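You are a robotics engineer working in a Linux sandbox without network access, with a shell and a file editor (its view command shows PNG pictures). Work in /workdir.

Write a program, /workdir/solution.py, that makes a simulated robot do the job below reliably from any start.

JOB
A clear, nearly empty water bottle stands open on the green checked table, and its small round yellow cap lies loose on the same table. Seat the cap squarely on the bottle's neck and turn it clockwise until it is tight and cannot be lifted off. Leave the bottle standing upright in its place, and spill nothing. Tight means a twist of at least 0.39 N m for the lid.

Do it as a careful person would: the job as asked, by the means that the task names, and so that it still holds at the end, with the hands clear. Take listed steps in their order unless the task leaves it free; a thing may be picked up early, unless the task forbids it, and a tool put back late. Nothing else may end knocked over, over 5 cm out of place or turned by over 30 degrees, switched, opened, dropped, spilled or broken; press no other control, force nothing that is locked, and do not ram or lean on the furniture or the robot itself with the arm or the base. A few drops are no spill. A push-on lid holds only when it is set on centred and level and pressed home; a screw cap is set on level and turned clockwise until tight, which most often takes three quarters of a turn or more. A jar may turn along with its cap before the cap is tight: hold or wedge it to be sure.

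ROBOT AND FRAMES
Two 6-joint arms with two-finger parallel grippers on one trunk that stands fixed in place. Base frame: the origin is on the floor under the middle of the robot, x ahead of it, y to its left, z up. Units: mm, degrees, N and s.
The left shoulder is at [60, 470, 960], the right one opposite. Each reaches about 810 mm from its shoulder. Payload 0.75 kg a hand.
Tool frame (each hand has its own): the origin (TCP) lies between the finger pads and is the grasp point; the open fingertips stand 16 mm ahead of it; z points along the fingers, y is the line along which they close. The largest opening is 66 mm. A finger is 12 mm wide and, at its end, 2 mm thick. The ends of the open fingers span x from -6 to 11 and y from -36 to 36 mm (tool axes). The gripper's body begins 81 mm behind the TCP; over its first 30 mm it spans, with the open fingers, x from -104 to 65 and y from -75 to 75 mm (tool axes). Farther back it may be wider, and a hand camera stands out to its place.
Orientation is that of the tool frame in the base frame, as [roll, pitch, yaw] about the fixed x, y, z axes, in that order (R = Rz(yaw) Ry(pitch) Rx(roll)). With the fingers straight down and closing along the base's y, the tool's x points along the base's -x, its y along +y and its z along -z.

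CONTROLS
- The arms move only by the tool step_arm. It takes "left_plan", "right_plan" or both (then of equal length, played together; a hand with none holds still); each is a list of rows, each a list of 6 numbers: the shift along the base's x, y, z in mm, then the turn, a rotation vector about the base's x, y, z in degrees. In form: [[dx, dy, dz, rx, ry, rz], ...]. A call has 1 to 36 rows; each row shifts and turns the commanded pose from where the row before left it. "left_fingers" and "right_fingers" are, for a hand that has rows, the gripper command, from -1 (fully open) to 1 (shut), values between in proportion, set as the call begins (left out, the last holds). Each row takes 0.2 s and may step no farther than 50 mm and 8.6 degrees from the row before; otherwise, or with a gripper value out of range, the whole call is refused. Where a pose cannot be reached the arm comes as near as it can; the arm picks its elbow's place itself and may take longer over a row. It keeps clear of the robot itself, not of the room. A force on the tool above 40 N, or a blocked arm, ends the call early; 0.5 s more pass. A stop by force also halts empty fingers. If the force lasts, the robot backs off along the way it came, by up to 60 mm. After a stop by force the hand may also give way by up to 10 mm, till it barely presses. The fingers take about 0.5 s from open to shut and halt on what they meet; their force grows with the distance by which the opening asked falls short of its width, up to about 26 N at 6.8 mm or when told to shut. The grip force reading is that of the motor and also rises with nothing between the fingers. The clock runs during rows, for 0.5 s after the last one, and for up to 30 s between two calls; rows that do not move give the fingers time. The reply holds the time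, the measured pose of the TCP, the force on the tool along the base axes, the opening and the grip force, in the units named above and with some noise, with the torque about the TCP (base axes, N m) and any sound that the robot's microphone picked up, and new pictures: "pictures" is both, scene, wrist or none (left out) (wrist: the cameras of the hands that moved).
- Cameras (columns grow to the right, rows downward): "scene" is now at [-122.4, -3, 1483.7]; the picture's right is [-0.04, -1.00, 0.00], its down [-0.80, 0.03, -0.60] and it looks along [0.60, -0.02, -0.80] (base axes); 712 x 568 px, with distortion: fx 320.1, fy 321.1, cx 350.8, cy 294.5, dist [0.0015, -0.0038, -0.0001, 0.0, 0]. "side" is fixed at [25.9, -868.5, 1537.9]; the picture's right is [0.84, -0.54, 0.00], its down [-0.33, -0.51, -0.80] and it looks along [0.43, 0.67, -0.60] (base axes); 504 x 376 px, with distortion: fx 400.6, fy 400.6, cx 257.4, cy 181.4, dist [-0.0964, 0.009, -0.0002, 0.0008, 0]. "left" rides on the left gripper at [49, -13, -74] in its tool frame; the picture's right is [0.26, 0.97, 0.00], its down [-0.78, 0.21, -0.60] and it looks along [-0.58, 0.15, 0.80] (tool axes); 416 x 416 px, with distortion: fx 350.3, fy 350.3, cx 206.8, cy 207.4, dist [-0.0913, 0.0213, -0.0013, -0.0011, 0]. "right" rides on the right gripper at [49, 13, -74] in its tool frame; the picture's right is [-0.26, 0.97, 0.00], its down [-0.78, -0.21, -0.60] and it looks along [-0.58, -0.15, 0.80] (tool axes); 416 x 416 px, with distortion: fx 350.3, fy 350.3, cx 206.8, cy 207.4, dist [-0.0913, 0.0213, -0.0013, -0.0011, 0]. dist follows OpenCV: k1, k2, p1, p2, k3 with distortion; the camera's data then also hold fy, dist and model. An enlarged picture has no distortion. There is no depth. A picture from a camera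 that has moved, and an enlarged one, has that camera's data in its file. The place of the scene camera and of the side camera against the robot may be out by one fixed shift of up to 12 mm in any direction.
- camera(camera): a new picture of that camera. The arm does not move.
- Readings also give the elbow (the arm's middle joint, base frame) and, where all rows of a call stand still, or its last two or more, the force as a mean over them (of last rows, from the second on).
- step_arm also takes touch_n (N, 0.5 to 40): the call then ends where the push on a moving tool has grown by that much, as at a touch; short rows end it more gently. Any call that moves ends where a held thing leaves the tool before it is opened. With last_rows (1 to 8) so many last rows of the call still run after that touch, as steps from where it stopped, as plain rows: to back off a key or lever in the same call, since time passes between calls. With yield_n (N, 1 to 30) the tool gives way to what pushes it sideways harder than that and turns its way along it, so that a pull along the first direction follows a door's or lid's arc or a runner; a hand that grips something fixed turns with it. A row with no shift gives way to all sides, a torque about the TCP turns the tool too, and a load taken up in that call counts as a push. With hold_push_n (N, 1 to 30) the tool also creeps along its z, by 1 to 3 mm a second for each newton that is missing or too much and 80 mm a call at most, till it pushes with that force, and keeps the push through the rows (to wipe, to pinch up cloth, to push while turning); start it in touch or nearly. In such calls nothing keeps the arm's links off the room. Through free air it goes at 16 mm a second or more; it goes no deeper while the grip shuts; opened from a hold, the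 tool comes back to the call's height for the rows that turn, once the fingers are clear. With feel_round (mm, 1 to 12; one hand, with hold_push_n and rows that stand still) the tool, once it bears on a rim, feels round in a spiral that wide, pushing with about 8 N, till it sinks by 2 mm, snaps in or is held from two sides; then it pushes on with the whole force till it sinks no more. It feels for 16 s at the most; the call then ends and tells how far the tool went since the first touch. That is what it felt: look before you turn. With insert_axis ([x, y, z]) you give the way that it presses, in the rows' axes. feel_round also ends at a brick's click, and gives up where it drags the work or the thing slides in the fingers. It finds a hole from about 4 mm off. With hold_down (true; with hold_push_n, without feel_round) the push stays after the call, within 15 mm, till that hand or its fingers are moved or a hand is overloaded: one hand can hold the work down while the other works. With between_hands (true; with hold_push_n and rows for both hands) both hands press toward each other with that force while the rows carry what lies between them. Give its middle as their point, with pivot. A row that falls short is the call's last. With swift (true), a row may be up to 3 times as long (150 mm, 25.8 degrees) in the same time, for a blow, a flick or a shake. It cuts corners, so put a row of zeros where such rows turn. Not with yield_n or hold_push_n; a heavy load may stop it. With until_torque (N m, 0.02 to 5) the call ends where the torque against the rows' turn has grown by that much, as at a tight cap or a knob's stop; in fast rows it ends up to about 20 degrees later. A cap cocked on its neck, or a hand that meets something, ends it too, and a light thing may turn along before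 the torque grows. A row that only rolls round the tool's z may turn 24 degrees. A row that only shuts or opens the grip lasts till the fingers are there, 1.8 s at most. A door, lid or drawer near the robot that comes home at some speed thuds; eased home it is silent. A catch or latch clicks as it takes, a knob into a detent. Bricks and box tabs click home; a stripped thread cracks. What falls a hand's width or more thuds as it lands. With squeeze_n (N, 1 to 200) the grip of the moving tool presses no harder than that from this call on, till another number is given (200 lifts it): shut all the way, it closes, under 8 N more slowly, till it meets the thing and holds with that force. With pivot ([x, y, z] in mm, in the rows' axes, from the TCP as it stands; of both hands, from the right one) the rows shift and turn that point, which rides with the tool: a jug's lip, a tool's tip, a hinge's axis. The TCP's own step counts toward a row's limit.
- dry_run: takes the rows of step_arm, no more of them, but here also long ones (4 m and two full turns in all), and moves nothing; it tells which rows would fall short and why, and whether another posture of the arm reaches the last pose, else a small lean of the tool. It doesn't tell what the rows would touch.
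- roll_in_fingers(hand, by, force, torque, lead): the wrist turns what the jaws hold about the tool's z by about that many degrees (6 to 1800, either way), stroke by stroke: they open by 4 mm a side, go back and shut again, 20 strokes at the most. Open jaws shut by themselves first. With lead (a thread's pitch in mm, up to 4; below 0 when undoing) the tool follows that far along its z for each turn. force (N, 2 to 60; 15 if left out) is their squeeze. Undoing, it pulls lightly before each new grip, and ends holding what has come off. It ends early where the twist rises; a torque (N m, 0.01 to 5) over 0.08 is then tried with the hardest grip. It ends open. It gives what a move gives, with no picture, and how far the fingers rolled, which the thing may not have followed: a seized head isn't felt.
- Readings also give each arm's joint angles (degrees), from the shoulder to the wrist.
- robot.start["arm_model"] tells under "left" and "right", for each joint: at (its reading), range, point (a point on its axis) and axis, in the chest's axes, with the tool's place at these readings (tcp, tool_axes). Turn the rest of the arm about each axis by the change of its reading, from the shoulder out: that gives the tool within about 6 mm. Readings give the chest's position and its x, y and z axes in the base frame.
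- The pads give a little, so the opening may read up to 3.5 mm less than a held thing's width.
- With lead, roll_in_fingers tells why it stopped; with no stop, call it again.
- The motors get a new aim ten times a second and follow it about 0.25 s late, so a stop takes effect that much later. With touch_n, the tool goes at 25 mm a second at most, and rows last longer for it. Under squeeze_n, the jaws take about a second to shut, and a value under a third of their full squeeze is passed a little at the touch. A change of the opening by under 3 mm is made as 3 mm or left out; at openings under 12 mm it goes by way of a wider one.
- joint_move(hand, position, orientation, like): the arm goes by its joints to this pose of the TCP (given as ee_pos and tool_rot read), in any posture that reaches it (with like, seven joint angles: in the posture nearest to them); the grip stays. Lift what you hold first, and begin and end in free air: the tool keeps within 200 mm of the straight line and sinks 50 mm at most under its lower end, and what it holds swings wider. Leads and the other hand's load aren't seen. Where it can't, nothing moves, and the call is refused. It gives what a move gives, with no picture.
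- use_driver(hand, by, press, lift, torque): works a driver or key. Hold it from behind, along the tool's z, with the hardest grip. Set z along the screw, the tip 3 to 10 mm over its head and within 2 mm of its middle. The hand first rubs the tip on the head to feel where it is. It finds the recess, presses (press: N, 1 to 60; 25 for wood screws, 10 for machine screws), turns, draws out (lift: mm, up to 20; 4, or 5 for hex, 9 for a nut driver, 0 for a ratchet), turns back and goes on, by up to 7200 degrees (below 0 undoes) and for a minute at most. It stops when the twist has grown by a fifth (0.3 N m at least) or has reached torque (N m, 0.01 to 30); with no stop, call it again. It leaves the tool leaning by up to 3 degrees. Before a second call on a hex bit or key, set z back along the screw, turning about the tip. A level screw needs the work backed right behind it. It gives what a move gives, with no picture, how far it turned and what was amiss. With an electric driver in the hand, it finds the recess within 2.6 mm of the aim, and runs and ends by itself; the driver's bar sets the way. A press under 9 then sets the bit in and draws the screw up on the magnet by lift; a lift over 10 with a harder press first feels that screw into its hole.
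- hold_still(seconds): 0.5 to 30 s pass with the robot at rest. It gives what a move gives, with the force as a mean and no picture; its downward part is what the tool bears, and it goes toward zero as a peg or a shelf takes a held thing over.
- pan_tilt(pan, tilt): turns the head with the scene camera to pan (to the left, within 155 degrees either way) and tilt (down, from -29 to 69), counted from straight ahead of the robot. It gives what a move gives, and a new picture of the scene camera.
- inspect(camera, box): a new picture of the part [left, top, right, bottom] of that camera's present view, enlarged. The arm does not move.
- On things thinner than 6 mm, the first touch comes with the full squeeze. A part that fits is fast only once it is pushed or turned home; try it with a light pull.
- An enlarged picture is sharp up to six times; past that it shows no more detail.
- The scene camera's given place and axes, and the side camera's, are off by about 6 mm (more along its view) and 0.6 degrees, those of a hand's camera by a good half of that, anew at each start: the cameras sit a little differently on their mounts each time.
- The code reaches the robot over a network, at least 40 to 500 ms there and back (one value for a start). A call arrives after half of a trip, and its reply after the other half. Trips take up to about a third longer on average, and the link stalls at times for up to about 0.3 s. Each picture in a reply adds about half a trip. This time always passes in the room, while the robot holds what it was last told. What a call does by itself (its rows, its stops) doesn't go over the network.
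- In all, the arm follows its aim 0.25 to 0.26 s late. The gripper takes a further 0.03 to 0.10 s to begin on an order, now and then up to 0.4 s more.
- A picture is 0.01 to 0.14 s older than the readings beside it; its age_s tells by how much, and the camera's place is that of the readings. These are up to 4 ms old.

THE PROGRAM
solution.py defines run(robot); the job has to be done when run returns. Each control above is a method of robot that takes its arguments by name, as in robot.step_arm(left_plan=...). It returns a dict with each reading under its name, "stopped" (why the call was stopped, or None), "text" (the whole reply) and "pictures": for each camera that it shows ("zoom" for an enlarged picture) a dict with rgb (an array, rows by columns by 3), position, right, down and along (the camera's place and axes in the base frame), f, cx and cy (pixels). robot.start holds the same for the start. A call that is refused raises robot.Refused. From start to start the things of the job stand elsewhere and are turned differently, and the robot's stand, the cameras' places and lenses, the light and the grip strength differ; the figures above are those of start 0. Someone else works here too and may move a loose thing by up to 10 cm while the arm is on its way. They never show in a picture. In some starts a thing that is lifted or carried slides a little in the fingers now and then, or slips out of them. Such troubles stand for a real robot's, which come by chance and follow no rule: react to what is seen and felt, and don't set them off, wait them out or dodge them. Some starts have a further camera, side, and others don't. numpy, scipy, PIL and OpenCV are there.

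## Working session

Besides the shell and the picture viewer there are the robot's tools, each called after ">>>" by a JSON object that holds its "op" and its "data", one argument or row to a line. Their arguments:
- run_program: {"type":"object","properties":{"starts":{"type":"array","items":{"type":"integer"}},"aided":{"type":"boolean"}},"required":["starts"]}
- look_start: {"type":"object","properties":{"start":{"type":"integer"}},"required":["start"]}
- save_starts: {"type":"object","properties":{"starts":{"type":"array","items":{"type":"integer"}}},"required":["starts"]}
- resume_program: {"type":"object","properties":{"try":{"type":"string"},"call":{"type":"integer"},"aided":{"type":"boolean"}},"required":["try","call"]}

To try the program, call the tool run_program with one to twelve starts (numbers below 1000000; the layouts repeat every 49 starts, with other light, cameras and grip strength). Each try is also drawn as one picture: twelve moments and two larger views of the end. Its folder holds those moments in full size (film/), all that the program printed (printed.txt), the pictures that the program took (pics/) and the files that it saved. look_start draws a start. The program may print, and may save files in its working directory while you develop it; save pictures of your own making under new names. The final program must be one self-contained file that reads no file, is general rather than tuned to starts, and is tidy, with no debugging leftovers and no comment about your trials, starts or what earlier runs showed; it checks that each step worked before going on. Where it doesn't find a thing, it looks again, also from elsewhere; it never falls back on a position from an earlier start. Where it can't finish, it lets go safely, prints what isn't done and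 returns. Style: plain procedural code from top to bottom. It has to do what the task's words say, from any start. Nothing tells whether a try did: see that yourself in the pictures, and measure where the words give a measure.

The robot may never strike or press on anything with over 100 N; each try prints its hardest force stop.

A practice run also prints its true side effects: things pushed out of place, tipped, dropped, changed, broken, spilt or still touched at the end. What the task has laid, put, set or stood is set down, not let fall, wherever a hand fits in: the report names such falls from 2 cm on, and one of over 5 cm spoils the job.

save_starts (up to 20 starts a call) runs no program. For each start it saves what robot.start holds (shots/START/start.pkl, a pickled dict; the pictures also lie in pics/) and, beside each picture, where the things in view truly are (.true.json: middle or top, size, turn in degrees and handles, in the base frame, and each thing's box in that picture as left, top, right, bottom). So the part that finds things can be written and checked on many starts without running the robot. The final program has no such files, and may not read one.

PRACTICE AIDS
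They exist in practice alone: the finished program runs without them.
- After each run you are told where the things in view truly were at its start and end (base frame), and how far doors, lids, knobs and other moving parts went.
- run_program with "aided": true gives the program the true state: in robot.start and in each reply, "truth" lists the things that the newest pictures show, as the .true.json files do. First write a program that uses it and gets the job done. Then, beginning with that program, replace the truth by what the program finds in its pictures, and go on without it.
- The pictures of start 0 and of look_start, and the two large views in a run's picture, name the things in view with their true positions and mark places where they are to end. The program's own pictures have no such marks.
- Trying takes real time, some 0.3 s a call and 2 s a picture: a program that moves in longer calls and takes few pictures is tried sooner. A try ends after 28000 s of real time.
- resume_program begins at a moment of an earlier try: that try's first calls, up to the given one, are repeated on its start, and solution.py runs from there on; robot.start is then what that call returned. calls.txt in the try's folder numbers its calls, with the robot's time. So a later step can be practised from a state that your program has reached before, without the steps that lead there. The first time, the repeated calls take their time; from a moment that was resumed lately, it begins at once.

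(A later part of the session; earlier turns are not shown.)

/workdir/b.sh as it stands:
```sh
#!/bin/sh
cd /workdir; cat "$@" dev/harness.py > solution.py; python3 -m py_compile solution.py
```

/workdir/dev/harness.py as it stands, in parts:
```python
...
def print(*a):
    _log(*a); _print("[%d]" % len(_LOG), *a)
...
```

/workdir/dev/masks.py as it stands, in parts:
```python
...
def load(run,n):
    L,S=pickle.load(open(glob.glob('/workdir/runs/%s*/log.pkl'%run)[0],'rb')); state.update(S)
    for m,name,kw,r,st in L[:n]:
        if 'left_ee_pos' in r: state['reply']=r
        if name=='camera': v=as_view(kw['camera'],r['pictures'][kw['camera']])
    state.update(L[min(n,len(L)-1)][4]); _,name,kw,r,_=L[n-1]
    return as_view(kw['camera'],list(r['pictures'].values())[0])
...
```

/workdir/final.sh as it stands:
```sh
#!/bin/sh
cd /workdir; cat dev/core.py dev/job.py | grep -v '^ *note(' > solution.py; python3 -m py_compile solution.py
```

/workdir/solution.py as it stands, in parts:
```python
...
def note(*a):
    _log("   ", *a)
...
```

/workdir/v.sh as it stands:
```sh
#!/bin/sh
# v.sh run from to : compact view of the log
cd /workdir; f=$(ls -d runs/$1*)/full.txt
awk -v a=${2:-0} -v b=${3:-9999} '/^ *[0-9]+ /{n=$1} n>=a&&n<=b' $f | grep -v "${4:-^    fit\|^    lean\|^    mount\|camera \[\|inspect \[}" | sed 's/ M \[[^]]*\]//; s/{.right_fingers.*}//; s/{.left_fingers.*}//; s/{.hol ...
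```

View /workdir/runs/044_start590352/film.png

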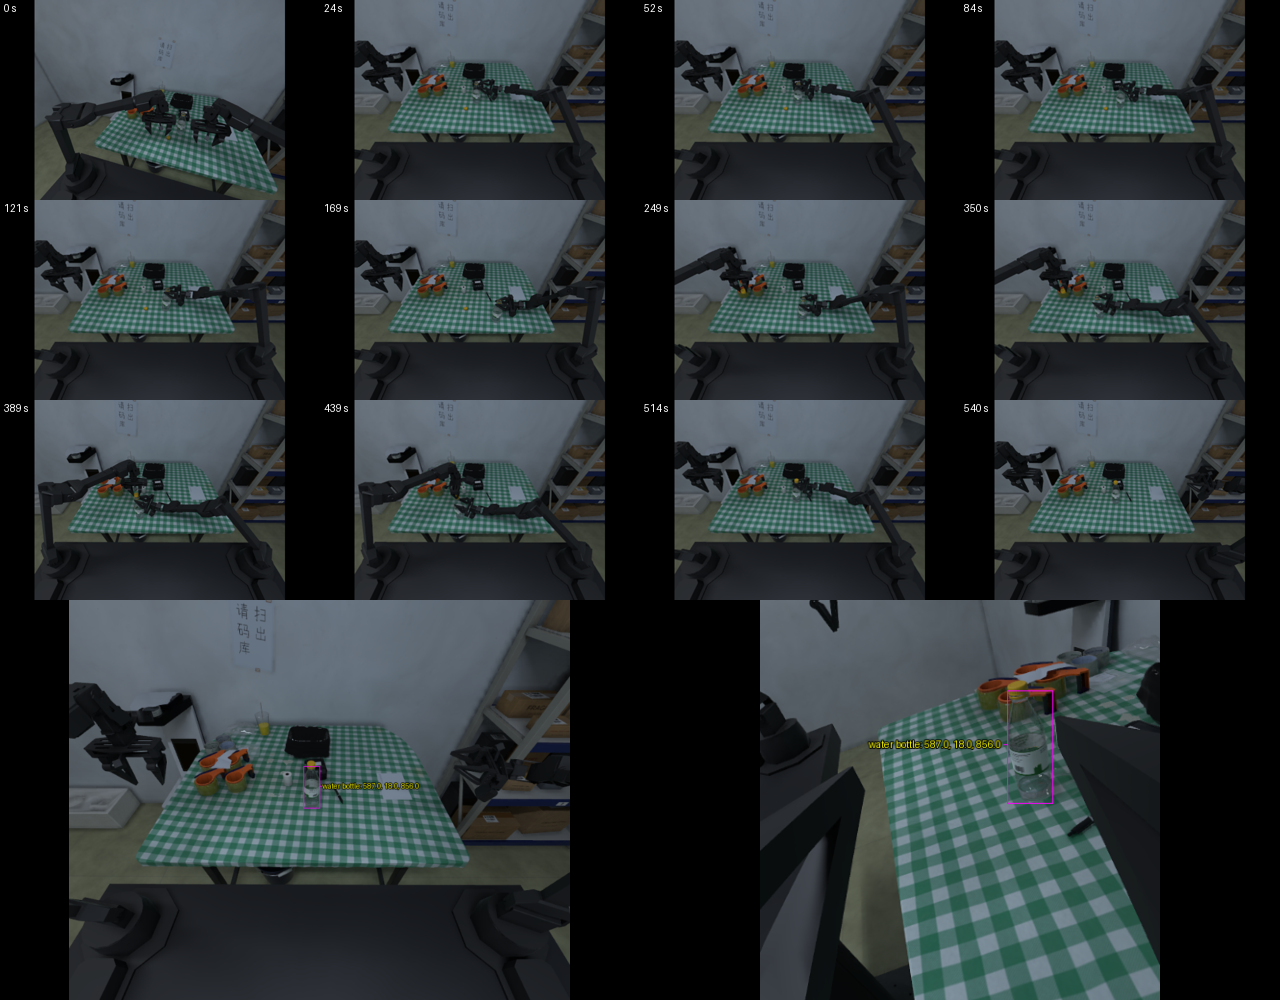

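```bash
cd /workdir && python3 - <<'E'
import pickle, glob, numpy as np
np.set_printoptions(precision=1, suppress=True, linewidth=170)
rows_out = []
for d in sorted(glob.glob("/workdir/runs/044*")):
    log, st = pickle.load(open(d + "/log.pkl", "rb"))
    seq = [(n, kw, r) for n, name, kw, r, s in log if "right_plan" in kw]
    def bottle(r):
        for th in r.get("truth") or []:
            if th["name"] == "water bottle": return np.r_[th["centre"], th["tilt"], th["yaw"]]
    for a, b, c in zip(seq, seq[1:], seq[2:]):
        p = np.array(b[1]["right_plan"])
        if c[1].get("right_fingers") == -1.0 and len(p) == 4 and not p[:, [0, 1, 3, 4, 5]].any():
            A, B, C = bottle(a[2]), bottle(b[2]), bottle(c[2])
            if A is None or B is None or C is None: continue
            rows_out.append((d[-12:], b[0], p[:, 2].sum(), b[2]["right_ee_pos"][2] - a[2]["right_ee_pos"][2], B[2] - 856, np.hypot(*(C - A)[:2]), C[3], (C[4] - A[4] + 180) % 360 - 180))
a = np.array([r[2:] for r in rows_out])
print("relief, hand rise, bottle height, shift, tilt after, yaw change")
for q in (0, 50, 90, 100): print(q, np.percentile(a, q, axis=0))
for r in sorted(rows_out, key=lambda r: -r[3])[:5]: print(r[0], r[1], np.array(r[2:]))
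for r in sorted(rows_out, key=lambda r: -r[5])[:5]: print(r[0], r[1], np.array(r[2:]))
E
./v.sh 044_start590352 416 436 '^    lean\|^    mount\|camera \[' | cut -c1-170
```

```text
relief, hand rise, bottle height, shift, tilt after, yaw change
0 [ 9.  -1.4  0.   0.   0.  -1. ]
50 [14.  -0.1  1.   2.2  0.   0. ]
90 [38.8  0.1  1.   4.1  0.   0. ]
100 [52.3  0.3  2.   6.1  0.   1. ]
044_start123 101 [22.5  0.3  1.   1.   0.   0. ]
_start401723 90 [11.7  0.2  1.   2.2  0.   0. ]
044_start999 375 [9.5 0.2 1.  4.1 0.  0. ]
44_start1063 151 [14.   0.1  1.   0.   0.   0. ]
44_start1363 353 [22.3  0.1  2.   5.1  0.   0. ]
44_start1363 385 [12.3  0.   2.   6.1  0.   0. ]
44_start1063 239 [10.5 -0.2  1.   5.4  0.   0. ]
44_start1363 353 [22.3  0.1  2.   5.1  0.   0. ]
_start590352 82 [15.2  0.   1.   5.   0.   0. ]
44_start1363 111 [15.  -0.1  1.   4.5  0.   0. ]
416 464.2 R [435.6,137.9,905.0] q7 22.2 F [-10.7,-12.9,14.3] op 52.2/33.4 | bottle [431,142,857] y178 t1 | lid [431,143,960] y48 t1
417 465.6 R [435.8,137.6,904.9] q7 22.1 F [-11.1,-15.0,16.2] op 52.0/32.9 | bottle [431,142,857] y178 t1 | lid [431,143,960] y48 t1
418 467.0 R [436.6,138.6,905.2] q7 22.0 F [-11.9,-14.1,18.3] op 52.0/33.1 | bottle [432,143,857] y178 t1 | lid [432,144,960] y48 t1
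 relief right 27 40
419 468.3 R [436.0,136.6,904.6] q7 22.4 F [12.8,17.2,-7.8] op 52.0/32.9 | bottle [431,141,857] y178 t0 | lid [431,141,960] y48 t0
420 470.9 R [436.0,136.6,904.5] q7 22.4 F [3.4,3.6,-1.6] op 66.0/0.1 | bottle [432,141,856] y178 t0 | lid [432,141,960] y48 t0
422 inspect ['right',[0,0,396,396]]
423 472.9 R [435.5,145.9,930.6] q7 32.2 F [-1.3,-2.5,-8.2] op 66.0/0.1 | bottle [432,141,856] y178 t0 | lid [432,141,960] y48 t0
424 474.1 R [438.8,146.4,936.8] q7 31.9 F [1.8,1.9,-8.6] op 66.0/0.0 | bottle [432,141,856] y178 t0 | lid [432,141,960] y48 t0
426 inspect ['right',[31,39,337,345]]
 fit capped 29571 0.96 [436.9 141.3 953.4] 1.0
 in hand [16.5 -0.5 -5.5]
427 475.8 R [439.5,149.2,947.9] q7 32.4 F [-12.7,-17.3,3.6] op 66.0/0.1 | bottle [432,141,856] y178 t0 | lid [432,141,960] y48 t0
428 476.9 R [439.2,149.3,941.0] q7 32.7 F [-8.3,-11.2,5.9] op 66.0/0.0 | bottle [432,141,856] y178 t0 | lid [432,141,960] y48 t0
429 478.1 R [439.5,148.0,936.5] q7 31.6 F [3.5,4.6,5.8] op 66.0/0.1 | bottle [432,141,856] y178 t0 | lid [432,141,960] y48 t0
431 inspect ['right',[35,42,332,339]]
 fit capped 32998 0.95 [436.5 141. 953.3] 1.0
 in hand [16.8 -0.9 -7.5]
432 480.3 R [439.0,147.7,934.5] q7 31.2 F [6.1,6.3,-1.2] op 66.0/0.0 | bottle [432,141,856] y178 t0 | lid [432,141,960] y48 t0
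433 482.1 R [439.1,147.6,934.3] q7 31.1 F [7.2,7.5,-1.8] op 40.0/0.0 | bottle [432,141,856] y178 t0 | lid [432,141,960] y48 t0
434 483.9 R [438.5,147.6,933.9] q7 31.3 F [3.5,3.2,0.2] op 32.0/32.8 | bottle [432,141,857] y178 t0 | lid [432,141,960] y48 t0
435 485.6 R [438.7,146.6,934.3] q7 30.6 F [10.4,13.4,2.3] op 32.0/33.0 | bottle [432,140,857] y178 t0 | lid [432,140,960] y48 t0
436 487.6 R [437.0,146.6,934.6] q7 33.8 F [10.9,14.6,-11.0] op 31.5/33.7 | bottle [430,140,857] y179 t0 | lid [430,139,960] y49 t0
```

```bash
cd /workdir && ./final.sh && cp solution.py dev/final_v3.py && wc -l solution.py && awk 'length>120' solution.py | wc -l && grep -c "note(\|truth\|open(\|pickle" solution.py; python3 -m pyflakes solution.py 2>&1 | head -3; python3 - <<'E'
import ast, re, builtins
src = open("/workdir/solution.py").read()
tree = ast.parse(src)
names = [n.name for n in tree.body if isinstance(n, (ast.FunctionDef, ast.ClassDef))]
for n in tree.body:
    if isinstance(n, ast.Assign):
        for t in n.targets:
            names += [e.id for e in ast.walk(t) if isinstance(e, ast.Name)]
print("unused top-level:", [n for n in names if len(re.findall(r"\b%s\b" % n, src)) < 2])
for f in tree.body:
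    if isinstance(f, ast.FunctionDef):
        stores = {e.id for e in ast.walk(f) if isinstance(e, ast.Name) and isinstance(e.ctx, ast.Store)} | {a.arg for a in f.args.args}
        loads = {e.id for e in ast.walk(f) if isinstance(e, ast.Name) and isinstance(e.ctx, ast.Load)}
        if stores - loads - {"_"}: print(f.name, "unused", stores - loads - {"_"})
E
```

```text
1083 solution.py
0
0
python3.13: No module named pyflakes
unused top-level: ['run']
```

>>> {"op": "run_program", "data": {
  "starts": [561333,730461,472116,127338,199349,831810,681156,274688,559018,253847,794883,686884]
}}

```text
start 561333: the program ran to its end; ended at 521 s after 446 calls; force stops 0; side effects: none; picture: runs/045_start561333/film.png
truly, at the start (base frame, mm): water bottle middle [376.0, -64.0, 856.0], turned -131.0 degrees; lid middle [450.0, 50.0, 756.0], turned -90.0 degrees; pen button middle [537.0, -167.0, 755.0], slid to -0.0 (shut 0.0, open 5.0); ballpoint pen middle [604.0, -148.0, 755.0], turned -73.0 degrees
truly, at the end (base frame, mm): water bottle middle [378.0, -61.0, 856.0], turned -135.0 degrees; lid middle [378.0, -61.0, 960.0], turned 71.0 degrees; notebook leaf middle [654.0, -422.0, 750.0], its own corners [[561.0, -357.0, 750.0], [561.0, -487.0, 750.0], [746.0, -487.0, 752.0], [746.0, -357.0, 752.0]], 100% lying open; pen button middle [537.0, -167.0, 755.0], slid to -0.0 (shut 0.0, open 5.0); packing tape roll middle [627.0, 452.0, 776.0], turned -38.0 degrees
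truly, parts that move: pen button slides from 0 (shut) to 5 (open) mm: -0 at the start, -0 to -0 on the way, -0 at the end; printer power button slides from 0 (shut) to 2 (open) mm: -0 at the start, -0 to -0 on the way, -0 at the end; printer test button slides from 0 (shut) to 2 (open) mm: -0 at the start, -0 to -0 on the way, -0 at the end; printer feed button slides from 0 (shut) to 2 (open) mm: -0 at the start, -0 to -0 on the way, -0 at the end; printer lid turns from 0 (shut) to 112 (open) degrees: 0.3 at the start, 0.3 to 0.3 on the way, 0.3 at the end; lid release button slides from 0 (shut) to 3 (open) mm: -0 at the start, -0 to -0 on the way, -0 at the end; dispenser roller turns from 0 (shut) to 360 (open) degrees: 0 at the start, 0 to 0 on the way, 0 at the end; dispenser roller turns from 0 (shut) to 360 (open) degrees: 0 at the start, 0 to 0 on the way, 0 at the end
Gripping the bottle again: the bottle has slid in the fingers
Gripping the bottle again: the bottle has slid in the fingers
Gripping the bottle again: the bottle has slid in the fingers
Gripping the bottle again: the bottle has slid in the fingers
The cap is tight, with 0.55 N m.
The bottle stands in its place, within 4 mm.

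start 730461: the program ran to its end; ended at 408 s after 358 calls; force stops 0; side effects: none; picture: runs/045_start730461/film.png
truly, at the start (base frame, mm): water bottle middle [399.0, -126.0, 856.0], turned -69.0 degrees; lid middle [450.0, 150.0, 756.0], turned -90.0 degrees; pen button middle [537.0, -67.0, 755.0], slid to -0.0 (shut 0.0, open 5.0)
truly, at the end (base frame, mm): water bottle middle [404.0, -125.0, 856.0], turned -79.0 degrees; lid middle [404.0, -125.0, 960.0], turned 56.0 degrees; notebook leaf middle [654.0, -322.0, 750.0], its own corners [[561.0, -257.0, 750.0], [561.0, -387.0, 750.0], [746.0, -387.0, 752.0], [746.0, -257.0, 752.0]], 100% lying open
truly, parts that move: pen button slides from 0 (shut) to 5 (open) mm: -0 at the start, -0 to -0 on the way, -0 at the end; printer power button slides from 0 (shut) to 2 (open) mm: -0 at the start, -0 to -0 on the way, -0 at the end; printer test button slides from 0 (shut) to 2 (open) mm: -0 at the start, -0 to -0 on the way, -0 at the end; printer feed button slides from 0 (shut) to 2 (open) mm: -0 at the start, -0 to -0 on the way, -0 at the end; lid release button slides from 0 (shut) to 3 (open) mm: -0 at the start, -0 to -0 on the way, -0 at the end; printer lid turns from 0 (shut) to 112 (open) degrees: 0.3 at the start, 0.3 to 0.3 on the way, 0.3 at the end; dispenser roller turns from 0 (shut) to 360 (open) degrees: 0 at the start, 0 to 0 on the way, 0 at the end; dispenser roller turns from 0 (shut) to 360 (open) degrees: 0 at the start, 0 to 0 on the way, 0 at the end
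The cap is tight, with 0.58 N m.
Gripping the bottle again: the bottle has slid in the fingers
Gripping the bottle again: the bottle has slid in the fingers
Gripping the bottle again: the bottle has slid in the fingers
The bottle stands in its place, within 5 mm.

start 472116: the program ran to its end; ended at 406 s after 329 calls; force stops 0; side effects: none; picture: runs/045_start472116/film.png
truly, at the start (base frame, mm): water bottle middle [396.0, 62.0, 856.0], turned 5.0 degrees; lid middle [450.0, 150.0, 756.0], turned -90.0 degrees; pen button middle [537.0, -67.0, 755.0], slid to -0.0 (shut 0.0, open 5.0); ballpoint pen middle [604.0, -48.0, 755.0], turned -73.0 degrees
truly, at the end (base frame, mm): water bottle middle [398.0, 62.0, 856.0], turned 1.0 degrees; lid middle [398.0, 62.0, 960.0], turned 48.0 degrees; notebook leaf middle [654.0, -321.0, 750.0], its own corners [[562.0, -257.0, 750.0], [562.0, -387.0, 750.0], [746.0, -386.0, 752.0], [746.0, -256.0, 752.0]], 100% lying open
truly, parts that move: pen button slides from 0 (shut) to 5 (open) mm: -0 at the start, -0 to -0 on the way, -0 at the end; printer power button slides from 0 (shut) to 2 (open) mm: -0 at the start, -0 to -0 on the way, -0 at the end; printer test button slides from 0 (shut) to 2 (open) mm: -0 at the start, -0 to -0 on the way, -0 at the end; printer feed button slides from 0 (shut) to 2 (open) mm: -0 at the start, -0 to -0 on the way, -0 at the end; lid release button slides from 0 (shut) to 3 (open) mm: -0 at the start, -0 to -0 on the way, -0 at the end; printer lid turns from 0 (shut) to 112 (open) degrees: 0.3 at the start, 0.3 to 0.3 on the way, 0.3 at the end; dispenser roller turns from 0 (shut) to 360 (open) degrees: 0 at the start, 0 to 0 on the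 way, 0 at the end; dispenser roller turns from 0 (shut) to 360 (open) degrees: 0 at the start, 0 to 0 on the way, 0 at the end
The cap is tight, with 0.61 N m.
The bottle stands in its place, within 3 mm.

start 127338: the program ran to its end; ended at 350 s after 337 calls; force stops 0; side effects: none; picture: runs/045_start127338/film.png
truly, at the start (base frame, mm): water bottle middle [359.0, -159.0, 856.0], turned -39.0 degrees; lid middle [400.0, 100.0, 756.0], turned -90.0 degrees; ballpoint pen middle [554.0, -98.0, 755.0], turned -73.0 degrees; full paper roll middle [618.0, 133.0, 778.0], turned 60.0 degrees
truly, at the end (base frame, mm): water bottle middle [358.0, -159.0, 856.0], turned -45.0 degrees; lid middle [358.0, -159.0, 960.0], turned 59.0 degrees; notebook leaf middle [604.0, -372.0, 750.0], its own corners [[511.0, -307.0, 750.0], [511.0, -437.0, 750.0], [696.0, -437.0, 752.0], [696.0, -307.0, 752.0]], 100% lying open; packing tape roll middle [577.0, 502.0, 776.0], turned -38.0 degrees; packing tape roll middle [594.0, 371.0, 776.0], turned -34.0 degrees; tape dispenser middle [609.0, 483.0, 783.0], turned -38.0 degrees; tape dispenser middle [627.0, 354.0, 783.0], turned -34.0 degrees; pen button middle [487.0, -117.0, 755.0], slid to -0.0 (shut 0.0, open 5.0); dispenser roller middle [638.0, 438.0, 780.0], turned to 0.0 degrees (shut 0.0, open 360.0)
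truly, parts that move: dispenser roller turns from 0 (shut) to 360 (open) degrees: 0 at the start, 0 to 0 on the way, 0 at the end; pen button slides from 0 (shut) to 5 (open) mm: -0 at the start, -0 to -0 on the way, -0 at the end; printer lid turns from 0 (shut) to 112 (open) degrees: 0.3 at the start, 0.3 to 0.3 on the way, 0.3 at the end; lid release button slides from 0 (shut) to 3 (open) mm: -0 at the start, -0 to -0 on the way, -0 at the end; printer power button slides from 0 (shut) to 2 (open) mm: -0 at the start, -0 to -0 on the way, -0 at the end; printer test button slides from 0 (shut) to 2 (open) mm: -0 at the start, -0 to -0 on the way, -0 at the end; printer feed button slides from 0 (shut) to 2 (open) mm: -0 at the start, -0 to -0 on the way, -0 at the end; dispenser roller turns from 0 (shut) to 360 (open) degrees: 0 at the start, 0 to 0 on the way, 0 at the end
The cap is tight, with 0.62 N m.
Gripping the bottle again: the bottle has slid in the fingers
The bottle stands in its place, within 2 mm.

start 199349: the program ran to its end; ended at 373 s after 333 calls; force stops 0; side effects: none; picture: runs/045_start199349/film.png
truly, at the start (base frame, mm): water bottle middle [492.0, -184.0, 856.0], turned -54.0 degrees; lid middle [450.0, 100.0, 756.0], turned -90.0 degrees; pen button middle [537.0, -117.0, 755.0], slid to -0.0 (shut 0.0, open 5.0); ballpoint pen middle [604.0, -98.0, 755.0], turned -73.0 degrees
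truly, at the end (base frame, mm): water bottle middle [494.0, -178.0, 856.0], turned -59.0 degrees; lid middle [494.0, -178.0, 960.0], turned 53.0 degrees; notebook leaf middle [654.0, -372.0, 750.0], its own corners [[561.0, -307.0, 750.0], [561.0, -437.0, 750.0], [746.0, -437.0, 752.0], [746.0, -307.0, 752.0]], 100% lying open
truly, parts that move: pen button slides from 0 (shut) to 5 (open) mm: -0 at the start, -0 to -0 on the way, -0 at the end; printer power button slides from 0 (shut) to 2 (open) mm: -0 at the start, -0 to -0 on the way, -0 at the end; printer test button slides from 0 (shut) to 2 (open) mm: -0 at the start, -0 to -0 on the way, -0 at the end; printer feed button slides from 0 (shut) to 2 (open) mm: -0 at the start, -0 to -0 on the way, -0 at the end; printer lid turns from 0 (shut) to 112 (open) degrees: 0.3 at the start, 0.3 to 0.3 on the way, 0.3 at the end; lid release button slides from 0 (shut) to 3 (open) mm: -0 at the start, -0 to -0 on the way, -0 at the end; dispenser roller turns from 0 (shut) to 360 (open) degrees: 0 at the start, 0 to 0 on the way, 0 at the end; dispenser roller turns from 0 (shut) to 360 (open) degrees: 0 at the start, 0 to 0 on the way, 0 at the end
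The cap is tight, with 0.57 N m.
The bottle stands in its place, within 7 mm.

start 831810: the program ran to its end; ended at 493 s after 368 calls; force stops 0; side effects: none; picture: runs/045_start831810/film.png
truly, at the start (base frame, mm): water bottle middle [410.0, -83.0, 856.0], turned -173.0 degrees; lid middle [500.0, 100.0, 756.0], turned -90.0 degrees
truly, at the end (base frame, mm): water bottle middle [411.0, -83.0, 856.0], turned -176.0 degrees; lid middle [411.0, -83.0, 960.0], turned 53.0 degrees
truly, parts that move: printer power button slides from 0 (shut) to 2 (open) mm: -0 at the start, -0 to -0 on the way, -0 at the end; printer test button slides from 0 (shut) to 2 (open) mm: -0 at the start, -0 to -0 on the way, -0 at the end; printer feed button slides from 0 (shut) to 2 (open) mm: -0 at the start, -0 to -0 on the way, -0 at the end; lid release button slides from 0 (shut) to 3 (open) mm: -0 at the start, -0 to -0 on the way, -0 at the end; printer lid turns from 0 (shut) to 112 (open) degrees: 0.3 at the start, 0.3 to 0.3 on the way, 0.3 at the end; pen button slides from 0 (shut) to 5 (open) mm: -0 at the start, -0 to -0 on the way, -0 at the end; dispenser roller turns from 0 (shut) to 360 (open) degrees: 0 at the start, 0 to 0 on the way, 0 at the end; dispenser roller turns from 0 (shut) to 360 (open) degrees: 0 at the start, 0 to 0 on the way, 0 at the end
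Gripping the bottle again: the bottle has slid in the fingers
The cap is tight, with 0.58 N m.
The bottle stands in its place, within 2 mm.

start 681156: the program ran to its end; ended at 479 s after 439 calls; force stops 0; side effects: none; picture: runs/045_start681156/film.png
truly, at the start (base frame, mm): water bottle middle [437.0, -146.0, 856.0], turned -108.0 degrees; lid middle [450.0, 50.0, 756.0], turned -90.0 degrees
truly, at the end (base frame, mm): water bottle middle [438.0, -142.0, 856.0], turned -115.0 degrees; lid middle [438.0, -142.0, 960.0], turned 54.0 degrees; notebook leaf middle [654.0, -422.0, 750.0], its own corners [[561.0, -357.0, 750.0], [561.0, -487.0, 750.0], [746.0, -487.0, 752.0], [746.0, -357.0, 752.0]], 100% lying open; pen button middle [537.0, -167.0, 755.0], slid to -0.0 (shut 0.0, open 5.0); packing tape roll middle [627.0, 452.0, 776.0], turned -38.0 degrees
truly, parts that move: pen button slides from 0 (shut) to 5 (open) mm: -0 at the start, -0 to -0 on the way, -0 at the end; printer power button slides from 0 (shut) to 2 (open) mm: -0 at the start, -0 to -0 on the way, -0 at the end; printer test button slides from 0 (shut) to 2 (open) mm: -0 at the start, -0 to -0 on the way, -0 at the end; printer feed button slides from 0 (shut) to 2 (open) mm: -0 at the start, -0 to -0 on the way, -0 at the end; printer lid turns from 0 (shut) to 112 (open) degrees: 0.3 at the start, 0.3 to 0.3 on the way, 0.3 at the end; lid release button slides from 0 (shut) to 3 (open) mm: -0 at the start, -0 to -0 on the way, -0 at the end; dispenser roller turns from 0 (shut) to 360 (open) degrees: 0 at the start, 0 to 0 on the way, 0 at the end; dispenser roller turns from 0 (shut) to 360 (open) degrees: 0 at the start, 0 to 0 on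 the way, 0 at the end
Gripping the bottle again: the bottle has slid in the fingers
Gripping the bottle again: the bottle has slid in the fingers
Gripping the bottle again: the bottle has slid in the fingers
Gripping the bottle again: the bottle has slid in the fingers
Gripping the bottle again: the bottle has slid in the fingers
The cap is tight, with 0.55 N m.
The bottle stands in its place, within 4 mm.

start 274688: the program ran to its end; ended at 467 s after 359 calls; force stops 0; side effects: none; picture: runs/045_start274688/film.png
truly, at the start (base frame, mm): water bottle middle [385.0, -64.0, 856.0], turned 132.0 degrees; lid middle [450.0, 50.0, 756.0], turned -90.0 degrees; pen button middle [537.0, -167.0, 755.0], slid to -0.0 (shut 0.0, open 5.0); ballpoint pen middle [604.0, -148.0, 755.0], turned -73.0 degrees
truly, at the end (base frame, mm): water bottle middle [385.0, -63.0, 856.0], turned 127.0 degrees; lid middle [385.0, -63.0, 960.0], turned 65.0 degrees; notebook leaf middle [654.0, -422.0, 750.0], its own corners [[561.0, -357.0, 750.0], [561.0, -487.0, 750.0], [746.0, -487.0, 752.0], [746.0, -357.0, 752.0]], 100% lying open; pen button middle [537.0, -167.0, 755.0], slid to -0.0 (shut 0.0, open 5.0); packing tape roll middle [627.0, 452.0, 776.0], turned -38.0 degrees
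truly, parts that move: pen button slides from 0 (shut) to 5 (open) mm: -0 at the start, -0 to -0 on the way, -0 at the end; printer power button slides from 0 (shut) to 2 (open) mm: -0 at the start, -0 to -0 on the way, -0 at the end; printer test button slides from 0 (shut) to 2 (open) mm: -0 at the start, -0 to -0 on the way, -0 at the end; printer feed button slides from 0 (shut) to 2 (open) mm: -0 at the start, -0 to -0 on the way, -0 at the end; lid release button slides from 0 (shut) to 3 (open) mm: -0 at the start, -0 to -0 on the way, -0 at the end; printer lid turns from 0 (shut) to 112 (open) degrees: 0.3 at the start, 0.3 to 0.3 on the way, 0.3 at the end; dispenser roller turns from 0 (shut) to 360 (open) degrees: 0 at the start, 0 to 0 on the way, 0 at the end; dispenser roller turns from 0 (shut) to 360 (open) degrees: 0 at the start, 0 to 0 on the way, 0 at the end
The cap is tight, with 0.55 N m.
The bottle stands in its place, within 1 mm.

start 559018: the program ran to its end; ended at 502 s after 346 calls; force stops 0; side effects: none; picture: runs/045_start559018/film.png
truly, at the start (base frame, mm): water bottle middle [534.0, -100.0, 856.0], turned 105.0 degrees; lid middle [500.0, 100.0, 756.0], turned -90.0 degrees
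truly, at the end (base frame, mm): water bottle middle [535.0, -98.0, 856.0], turned 104.0 degrees; lid middle [535.0, -98.0, 960.0], turned 47.0 degrees
truly, parts that move: printer power button slides from 0 (shut) to 2 (open) mm: -0 at the start, -0 to -0 on the way, -0 at the end; printer test button slides from 0 (shut) to 2 (open) mm: -0 at the start, -0 to -0 on the way, -0 at the end; printer feed button slides from 0 (shut) to 2 (open) mm: -0 at the start, -0 to -0 on the way, -0 at the end; pen button slides from 0 (shut) to 5 (open) mm: -0 at the start, -0 to -0 on the way, -0 at the end; printer lid turns from 0 (shut) to 112 (open) degrees: 0.3 at the start, 0.3 to 0.3 on the way, 0.3 at the end; lid release button slides from 0 (shut) to 3 (open) mm: -0 at the start, -0 to -0 on the way, -0 at the end; dispenser roller turns from 0 (shut) to 360 (open) degrees: 0 at the start, 0 to 0 on the way, 0 at the end; dispenser roller turns from 0 (shut) to 360 (open) degrees: 0 at the start, 0 to 0 on the way, 0 at the end
The cap is tight, with 0.55 N m.
The bottle stands in its place, within 3 mm.

start 253847: the program ran to its end; ended at 520 s after 428 calls; force stops 0; side effects: none; picture: runs/045_start253847/film.png
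truly, at the start (base frame, mm): water bottle middle [358.0, -48.0, 856.0], turned 62.0 degrees; lid middle [450.0, 100.0, 756.0], turned -90.0 degrees; pen button middle [537.0, -117.0, 755.0], slid to -0.0 (shut 0.0, open 5.0); ballpoint pen middle [604.0, -98.0, 755.0], turned -73.0 degrees
truly, at the end (base frame, mm): water bottle middle [360.0, -51.0, 856.0], turned 57.0 degrees; lid middle [360.0, -51.0, 960.0], turned 59.0 degrees; notebook leaf middle [654.0, -372.0, 750.0], its own corners [[561.0, -307.0, 750.0], [561.0, -437.0, 750.0], [746.0, -437.0, 752.0], [746.0, -307.0, 752.0]], 100% lying open
truly, parts that move: pen button slides from 0 (shut) to 5 (open) mm: -0 at the start, -0 to -0 on the way, -0 at the end; printer feed button slides from 0 (shut) to 2 (open) mm: -0 at the start, -0 to -0 on the way, -0 at the end; printer lid turns from 0 (shut) to 112 (open) degrees: 0.3 at the start, 0.3 to 0.3 on the way, 0.3 at the end; printer test button slides from 0 (shut) to 2 (open) mm: -0 at the start, -0 to -0 on the way, -0 at the end; printer power button slides from 0 (shut) to 2 (open) mm: -0 at the start, -0 to -0 on the way, -0 at the end; lid release button slides from 0 (shut) to 3 (open) mm: -0 at the start, -0 to -0 on the way, -0 at the end; dispenser roller turns from 0 (shut) to 360 (open) degrees: 0 at the start, 0 to 0 on the way, 0 at the end; dispenser roller turns from 0 (shut) to 360 (open) degrees: 0 at the start, 0 to 0 on the way, 0 at the end
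Gripping the bottle again: the bottle has slid in the fingers
Gripping the bottle again: the bottle has slid in the fingers
Gripping the bottle again: the bottle has slid in the fingers
Gripping the bottle again: the bottle has slid in the fingers
Gripping the bottle again: the bottle has slid in the fingers
Gripping the bottle again: the bottle has slid in the fingers
The cap is tight, with 0.60 N m.
The bottle stands in its place, within 4 mm.

start 794883: the program ran to its end; ended at 428 s after 361 calls; force stops 0; side effects: none; picture: runs/045_start794883/film.png
truly, at the start (base frame, mm): water bottle middle [312.0, -130.0, 856.0], turned 48.0 degrees; pen button middle [487.0, -167.0, 755.0], slid to -0.0 (shut 0.0, open 5.0); lid middle [400.0, 50.0, 756.0], turned -90.0 degrees; ballpoint pen middle [554.0, -148.0, 755.0], turned -73.0 degrees; printer power button middle [655.0, -74.0, 796.0], slid to -0.0 (shut 0.0, open 2.0); printer test button middle [651.0, -55.0, 796.0], slid to -0.0 (shut 0.0, open 2.0); printer feed button middle [648.0, -37.0, 796.0], slid to -0.0 (shut 0.0, open 2.0); notebook leaf middle [604.0, -422.0, 750.0], its own corners [[511.0, -357.0, 750.0], [511.0, -487.0, 750.0], [696.0, -487.0, 752.0], [696.0, -357.0, 752.0]], 100% lying open
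truly, at the end (base frame, mm): water bottle middle [310.0, -131.0, 856.0], turned 48.0 degrees; lid middle [310.0, -131.0, 960.0], turned 87.0 degrees; notebook leaf middle [604.0, -422.0, 750.0], its own corners [[511.0, -357.0, 750.0], [511.0, -487.0, 750.0], [696.0, -487.0, 752.0], [696.0, -357.0, 752.0]], 100% lying open; pen button middle [487.0, -167.0, 755.0], slid to -0.0 (shut 0.0, open 5.0); packing tape roll middle [577.0, 452.0, 776.0], turned -38.0 degrees; tape dispenser middle [609.0, 433.0, 783.0], turned -38.0 degrees; ballpoint pen middle [554.0, -148.0, 755.0], turned -73.0 degrees; packing tape roll middle [594.0, 321.0, 776.0], turned -34.0 degrees
truly, parts that move: pen button slides from 0 (shut) to 5 (open) mm: -0 at the start, -0 to -0 on the way, -0 at the end; printer power button slides from 0 (shut) to 2 (open) mm: -0 at the start, -0 to -0 on the way, -0 at the end; printer test button slides from 0 (shut) to 2 (open) mm: -0 at the start, -0 to -0 on the way, -0 at the end; printer feed button slides from 0 (shut) to 2 (open) mm: -0 at the start, -0 to -0 on the way, -0 at the end; dispenser roller turns from 0 (shut) to 360 (open) degrees: 0 at the start, 0 to 0 on the way, 0 at the end; lid release button slides from 0 (shut) to 3 (open) mm: -0 at the start, -0 to -0 on the way, -0 at the end; printer lid turns from 0 (shut) to 112 (open) degrees: 0.3 at the start, 0.3 to 0.3 on the way, 0.3 at the end; dispenser roller turns from 0 (shut) to 360 (open) degrees: 0 at the start, 0 to 0 on the way, 0 at the end
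The cap is tight, with 0.57 N m.
The bottle stands in its place, within 3 mm.

start 686884: the program ran to its end; ended at 446 s after 407 calls; force stops 0; side effects: none; picture: runs/045_start686884/film.png
truly, at the start (base frame, mm): water bottle middle [504.0, -99.0, 856.0], turned 92.0 degrees; lid middle [500.0, 50.0, 756.0], turned -90.0 degrees
truly, at the end (base frame, mm): water bottle middle [504.0, -95.0, 856.0], turned 91.0 degrees; lid middle [504.0, -95.0, 960.0], turned 17.0 degrees; pen button middle [587.0, -167.0, 755.0], slid to -0.0 (shut 0.0, open 5.0)
truly, parts that move: pen button slides from 0 (shut) to 5 (open) mm: -0 at the start, -0 to -0 on the way, -0 at the end; printer power button slides from 0 (shut) to 2 (open) mm: -0 at the start, -0 to -0 on the way, -0 at the end; printer test button slides from 0 (shut) to 2 (open) mm: -0 at the start, -0 to -0 on the way, -0 at the end; printer feed button slides from 0 (shut) to 2 (open) mm: -0 at the start, -0 to -0 on the way, -0 at the end; lid release button slides from 0 (shut) to 3 (open) mm: -0 at the start, -0 to -0 on the way, -0 at the end; printer lid turns from 0 (shut) to 112 (open) degrees: 0.3 at the start, 0.3 to 0.3 on the way, 0.3 at the end; dispenser roller turns from 0 (shut) to 360 (open) degrees: 0 at the start, 0 to 0 on the way, 0 at the end; dispenser roller turns from 0 (shut) to 360 (open) degrees: 0 at the start, 0 to 0 on the way, 0 at the end
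The cap is tight, with 0.57 N m.
The bottle stands in its place, within 5 mm.
```

View /workdir/runs/045_start686884/film.png

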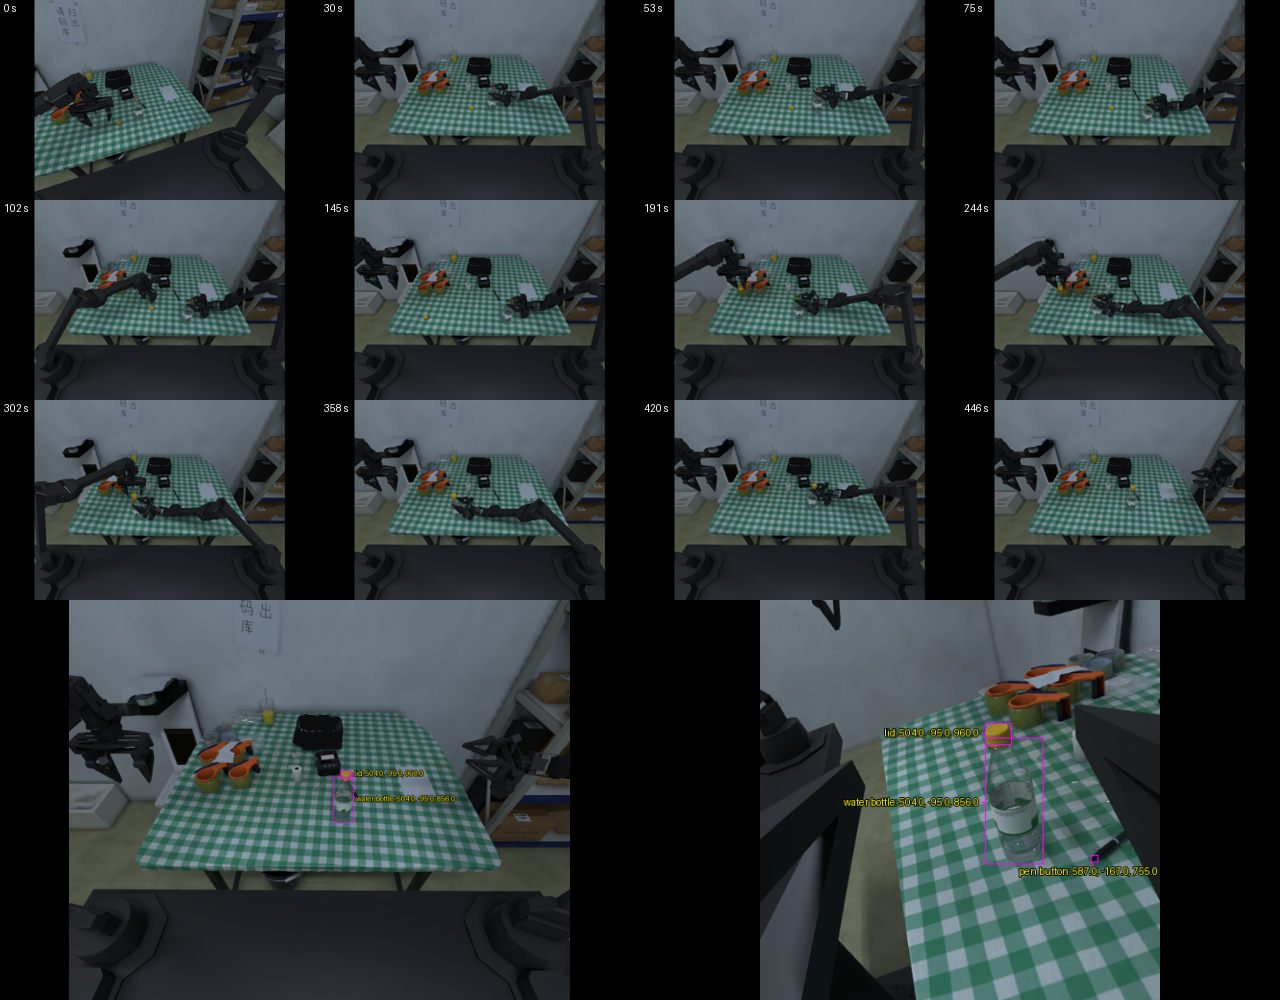

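```bash
cd /workdir && ls dev | tr '\n' ' '; echo; ls runs/045_start686884/pics | tail -6; python3 - <<'E'
import glob
from PIL import Image, ImageDraw
tiles = []
for d in sorted(glob.glob("/workdir/runs/045*")):
    p = sorted(glob.glob(d + "/pics/*zoom*.png"), key=lambda s: int(s.split("/")[-1].split("_")[0]))[-1]
    im = Image.open(p).convert("RGB").resize((300, 240))
    ImageDraw.Draw(im).text((4, 4), d.split("start")[-1], fill=(255, 0, 0))
    tiles.append(im)
out = Image.new("RGB", (1200, 720))
for i, t in enumerate(tiles): out.paste(t, (300 * (i % 4), 240 * (i // 4)))
out.save("/workdir/my/ends045.png")
E
```

```text
base.py caphold.py capslide.py carry.py cases.py clear.py cmd.py core.py core_old.py core_v1.py core_v2.py core_v3.py e1.py e2.py e20.py e21.py e22.py e23.py e24.py e25.py e26.py e27.py e3.py e30.py e31.py e32.py e40.py edit.py ends.py final_v1.py final_v2.py final_v3.py fz.py harness.py hitmap.py job.py job1.py job2.py job3.py job_v3.py jobx.py lapse.py layouts.py leftring.py legs.py lost.py masks.py moved.py off.py offneck.py pic.py reg.py restore.py seq.py showcase.py slides.py sum.py tight.py tile.py vis.py windup.py yaws.py 
441_scene.json
441_scene.png
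442_zoom.json
442_zoom.png
443_zoom.json
443_zoom.png
```

View /workdir/my/ends045.png

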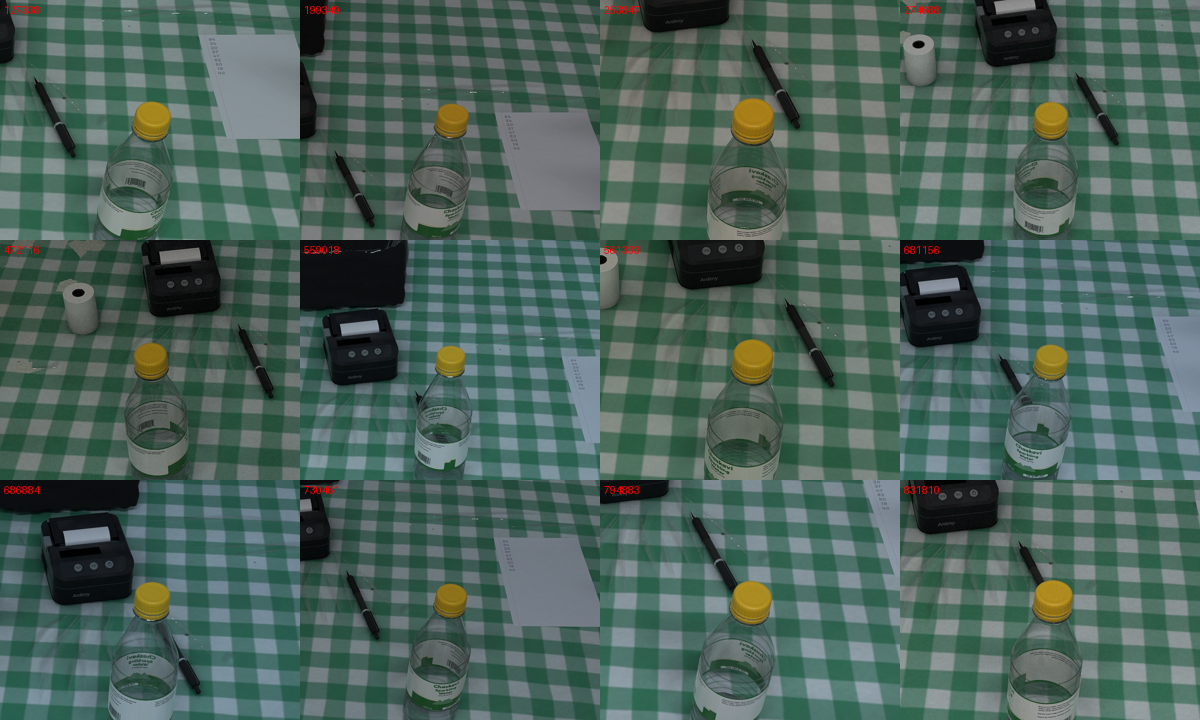

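```bash
cd /workdir && ls -lt dev | head -30 | awk '{print $8, $9}' | tr '\n' ';'; echo; for f in e30 e31 e32 e40; do echo "== $f"; head -70 dev/$f.py | cut -c1-150; done
```

```text
 ;17:55 final_v3.py;17:54 windup.py;17:46 job.py;17:46 core.py;17:46 job_v3.py;17:46 core_v3.py;17:44 cmd.py;17:32 final_v2.py;17:32 yaws.py;17:31 legs.py;17:31 seq.py;17:30 lost.py;17:04 edit.py;17:03 lapse.py;17:01 e40.py;16:52 final_v1.py;16:30 clear.py;16:30 layouts.py;16:17 leftring.py;16:17 capslide.py;15:50 e32.py;15:49 moved.py;15:49 core_v2.py;15:39 jobx.py;15:39 e31.py;15:30 job3.py;15:28 ends.py;15:27 fz.py;15:23 slides.py;
== e30

_press = press_cap_on
def press_cap_on(ring):
    if state.get("mapped"):
        return _press(ring)
    state["mapped"] = True
    ring_by_head = locate(RING, RING_Z)
    hover = (CAP_ON_RIM + 4.5) * UP
    offset = cap_place() - ring
    for k in range(22):
        r, a = 2.6 * np.sqrt((k + 0.5) / 22), 2.39996 * k
        lower_anew(hover + [r * np.cos(a), r * np.sin(a), 0] - (cap_place() - ring))
        sight = cap_over_neck(ring_by_head, cap_place() - ring)
        if sight is None:
            continue
        offset, tilt = sight
        ring = cap_place() - offset
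        before = cap_place()
        depth = offset[2] - CAP_ON_THREAD + 2.0
        step("left", [[0, 0, -depth / 10, 0, 0, 0]] * 10 + [STILL] * 2)
        after = cap_place()
        note("map", np.round(offset, 2).tolist(), round(float(np.linalg.norm(tilt)), 1), np.round(after - before, 2).tolist(), round((after - ring)[2]
        step("left", [[0, 0, depth / 4, 0, 0, 0]] * 4)
        lower_anew(ring + hover - cap_place())
    return False
== e31

def bottle_truth():
    return [t for t in state["reply"]["truth"] if t["name"] == "water bottle"][0]
def run(robot):
    state.update(robot=robot, reply=robot.start, gain={}, cap="loose", home=None,
                 lean={hand: np.eye(3) for hand in SHOULDER}, mount={hand: np.zeros(3) for hand in SHOULDER},
                 lead={hand: (np.zeros(6), 0.0) for hand in SHOULDER}, brightest={hand: 0.0 for hand in SHOULDER})
    get_ready(); take_bottle()
    home = state["ring"].copy(); yaw = hand_yaw(); axes = fingers_level(yaw)
    out = {}
    for k in range(18):
        x = (17.0, 10.0, 4.0)[k % 3]
        NECK_GRIP[0] = x
        grip_bottle_anew(yaw)
        o0 = reading("right", "opening"); d0 = pose("right")[0][2] - bottle_truth()["centre"][2]
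        start = pose("right")[0] + 22 * UP; s = "o%.0f" % o0
        way = np.r_[(home - state["ring"])[:2] + [0, -40.0 * (k % 2)], 0]
        for share in (0, 0.5, 1.0, 1.0):
            go("right", start + share * way, axes, 9.0, 12.0)
            b = bottle_truth(); d = pose("right")[0][2] - b["centre"][2] - d0
            s += " %+.0f/t%d" % (d, b["tilt"])
            if d > 8: break
        out.setdefault(x, []).append(s)
    for x in out: print(x, " | ".join(out[x]))
    free_right_hand()
== e32

_FAULTS = {(399, -126): "offset", (393, -57): "mouth", (534, -100): "drop", (590, -33): "highdrop", (418, -142): "cocked"}
_once = set()
def _fault(name, key=""):
    if state["fault"] == name and (name, key) not in _once:
        _once.add((name, key)); print("FAULT", name, key); return True
    return False
_locate = locate
def locate(shape, height):
    p = _locate(shape, height)
    if p is not None and shape is RING and _fault("offset", "ring"): p = p + [-60, 70, 0]
    if p is not None and shape is CAP and state.setdefault("ncap", 0) >= 0:
        state["ncap"] += 1
        if state["ncap"] == 1 and _fault("offset", "cap"): p = p + [70, 50, 0]
    return p
_press = press_cap_on
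def press_cap_on(ring):
    if _fault("mouth"):
        step("left", [[0, 0, -1.0, 0, 0, 0]] * 6); set_fingers("left", 66.0); check_cap_held()
    if _fault("cocked"):
        lower_anew(np.array([2.5, 0, 0]), np.array([0, 6.0, 0]))
        step("left", [[0, 0, -1.4, 0, 0, 0]] * 10 + [STILL] * 2)
        return True
    return _press(ring)
_go = go
def go(hand, position, axes, within=12.0, pace=30.0):
    _go(hand, position, axes, within, pace)
    if hand == "left" and state["cap"] == "held" and (position[2] > 850 and _fault("drop") or position[2] > 1080 and _fault("highdrop")):
        set_fingers("left", 45.0); set_fingers("left", 0.0)
_run0 = run
def run(robot):
    b = [t for t in robot.start["truth"] if t["name"] == "water bottle"][0]["centre"]
    state["fault"] = _FAULTS[int(b[0]), int(b[1])]
    _run0(robot)
== e40
def run(robot):
    def show(r):
        t=[(x['centre'],x['tilt']) for x in (r.get('truth') or []) if x['name']=='water bottle']
        print(r.get('clock'),r.get('right_ee_pos'),r.get('right_opening'),r.get('right_grasp_force'),(r['stopped'] or '')[:30],t)
    for k in range(5):
        r=robot.step_arm(right_plan=[[-3,-6,0,0,0,0]]); show(r)
        if r['right_opening']<5: break
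        for j in range(5):
            show(robot.camera(camera='right'))
```

```bash
cd /workdir && sed -i 's/(418, -142): "cocked"/(396, 62): "cocked", (359, -159): "cocked", (504, -99): "offset"/' dev/e32.py && ./b.sh dev/core.py dev/job.py dev/e32.py && echo built
```

```text
built
```

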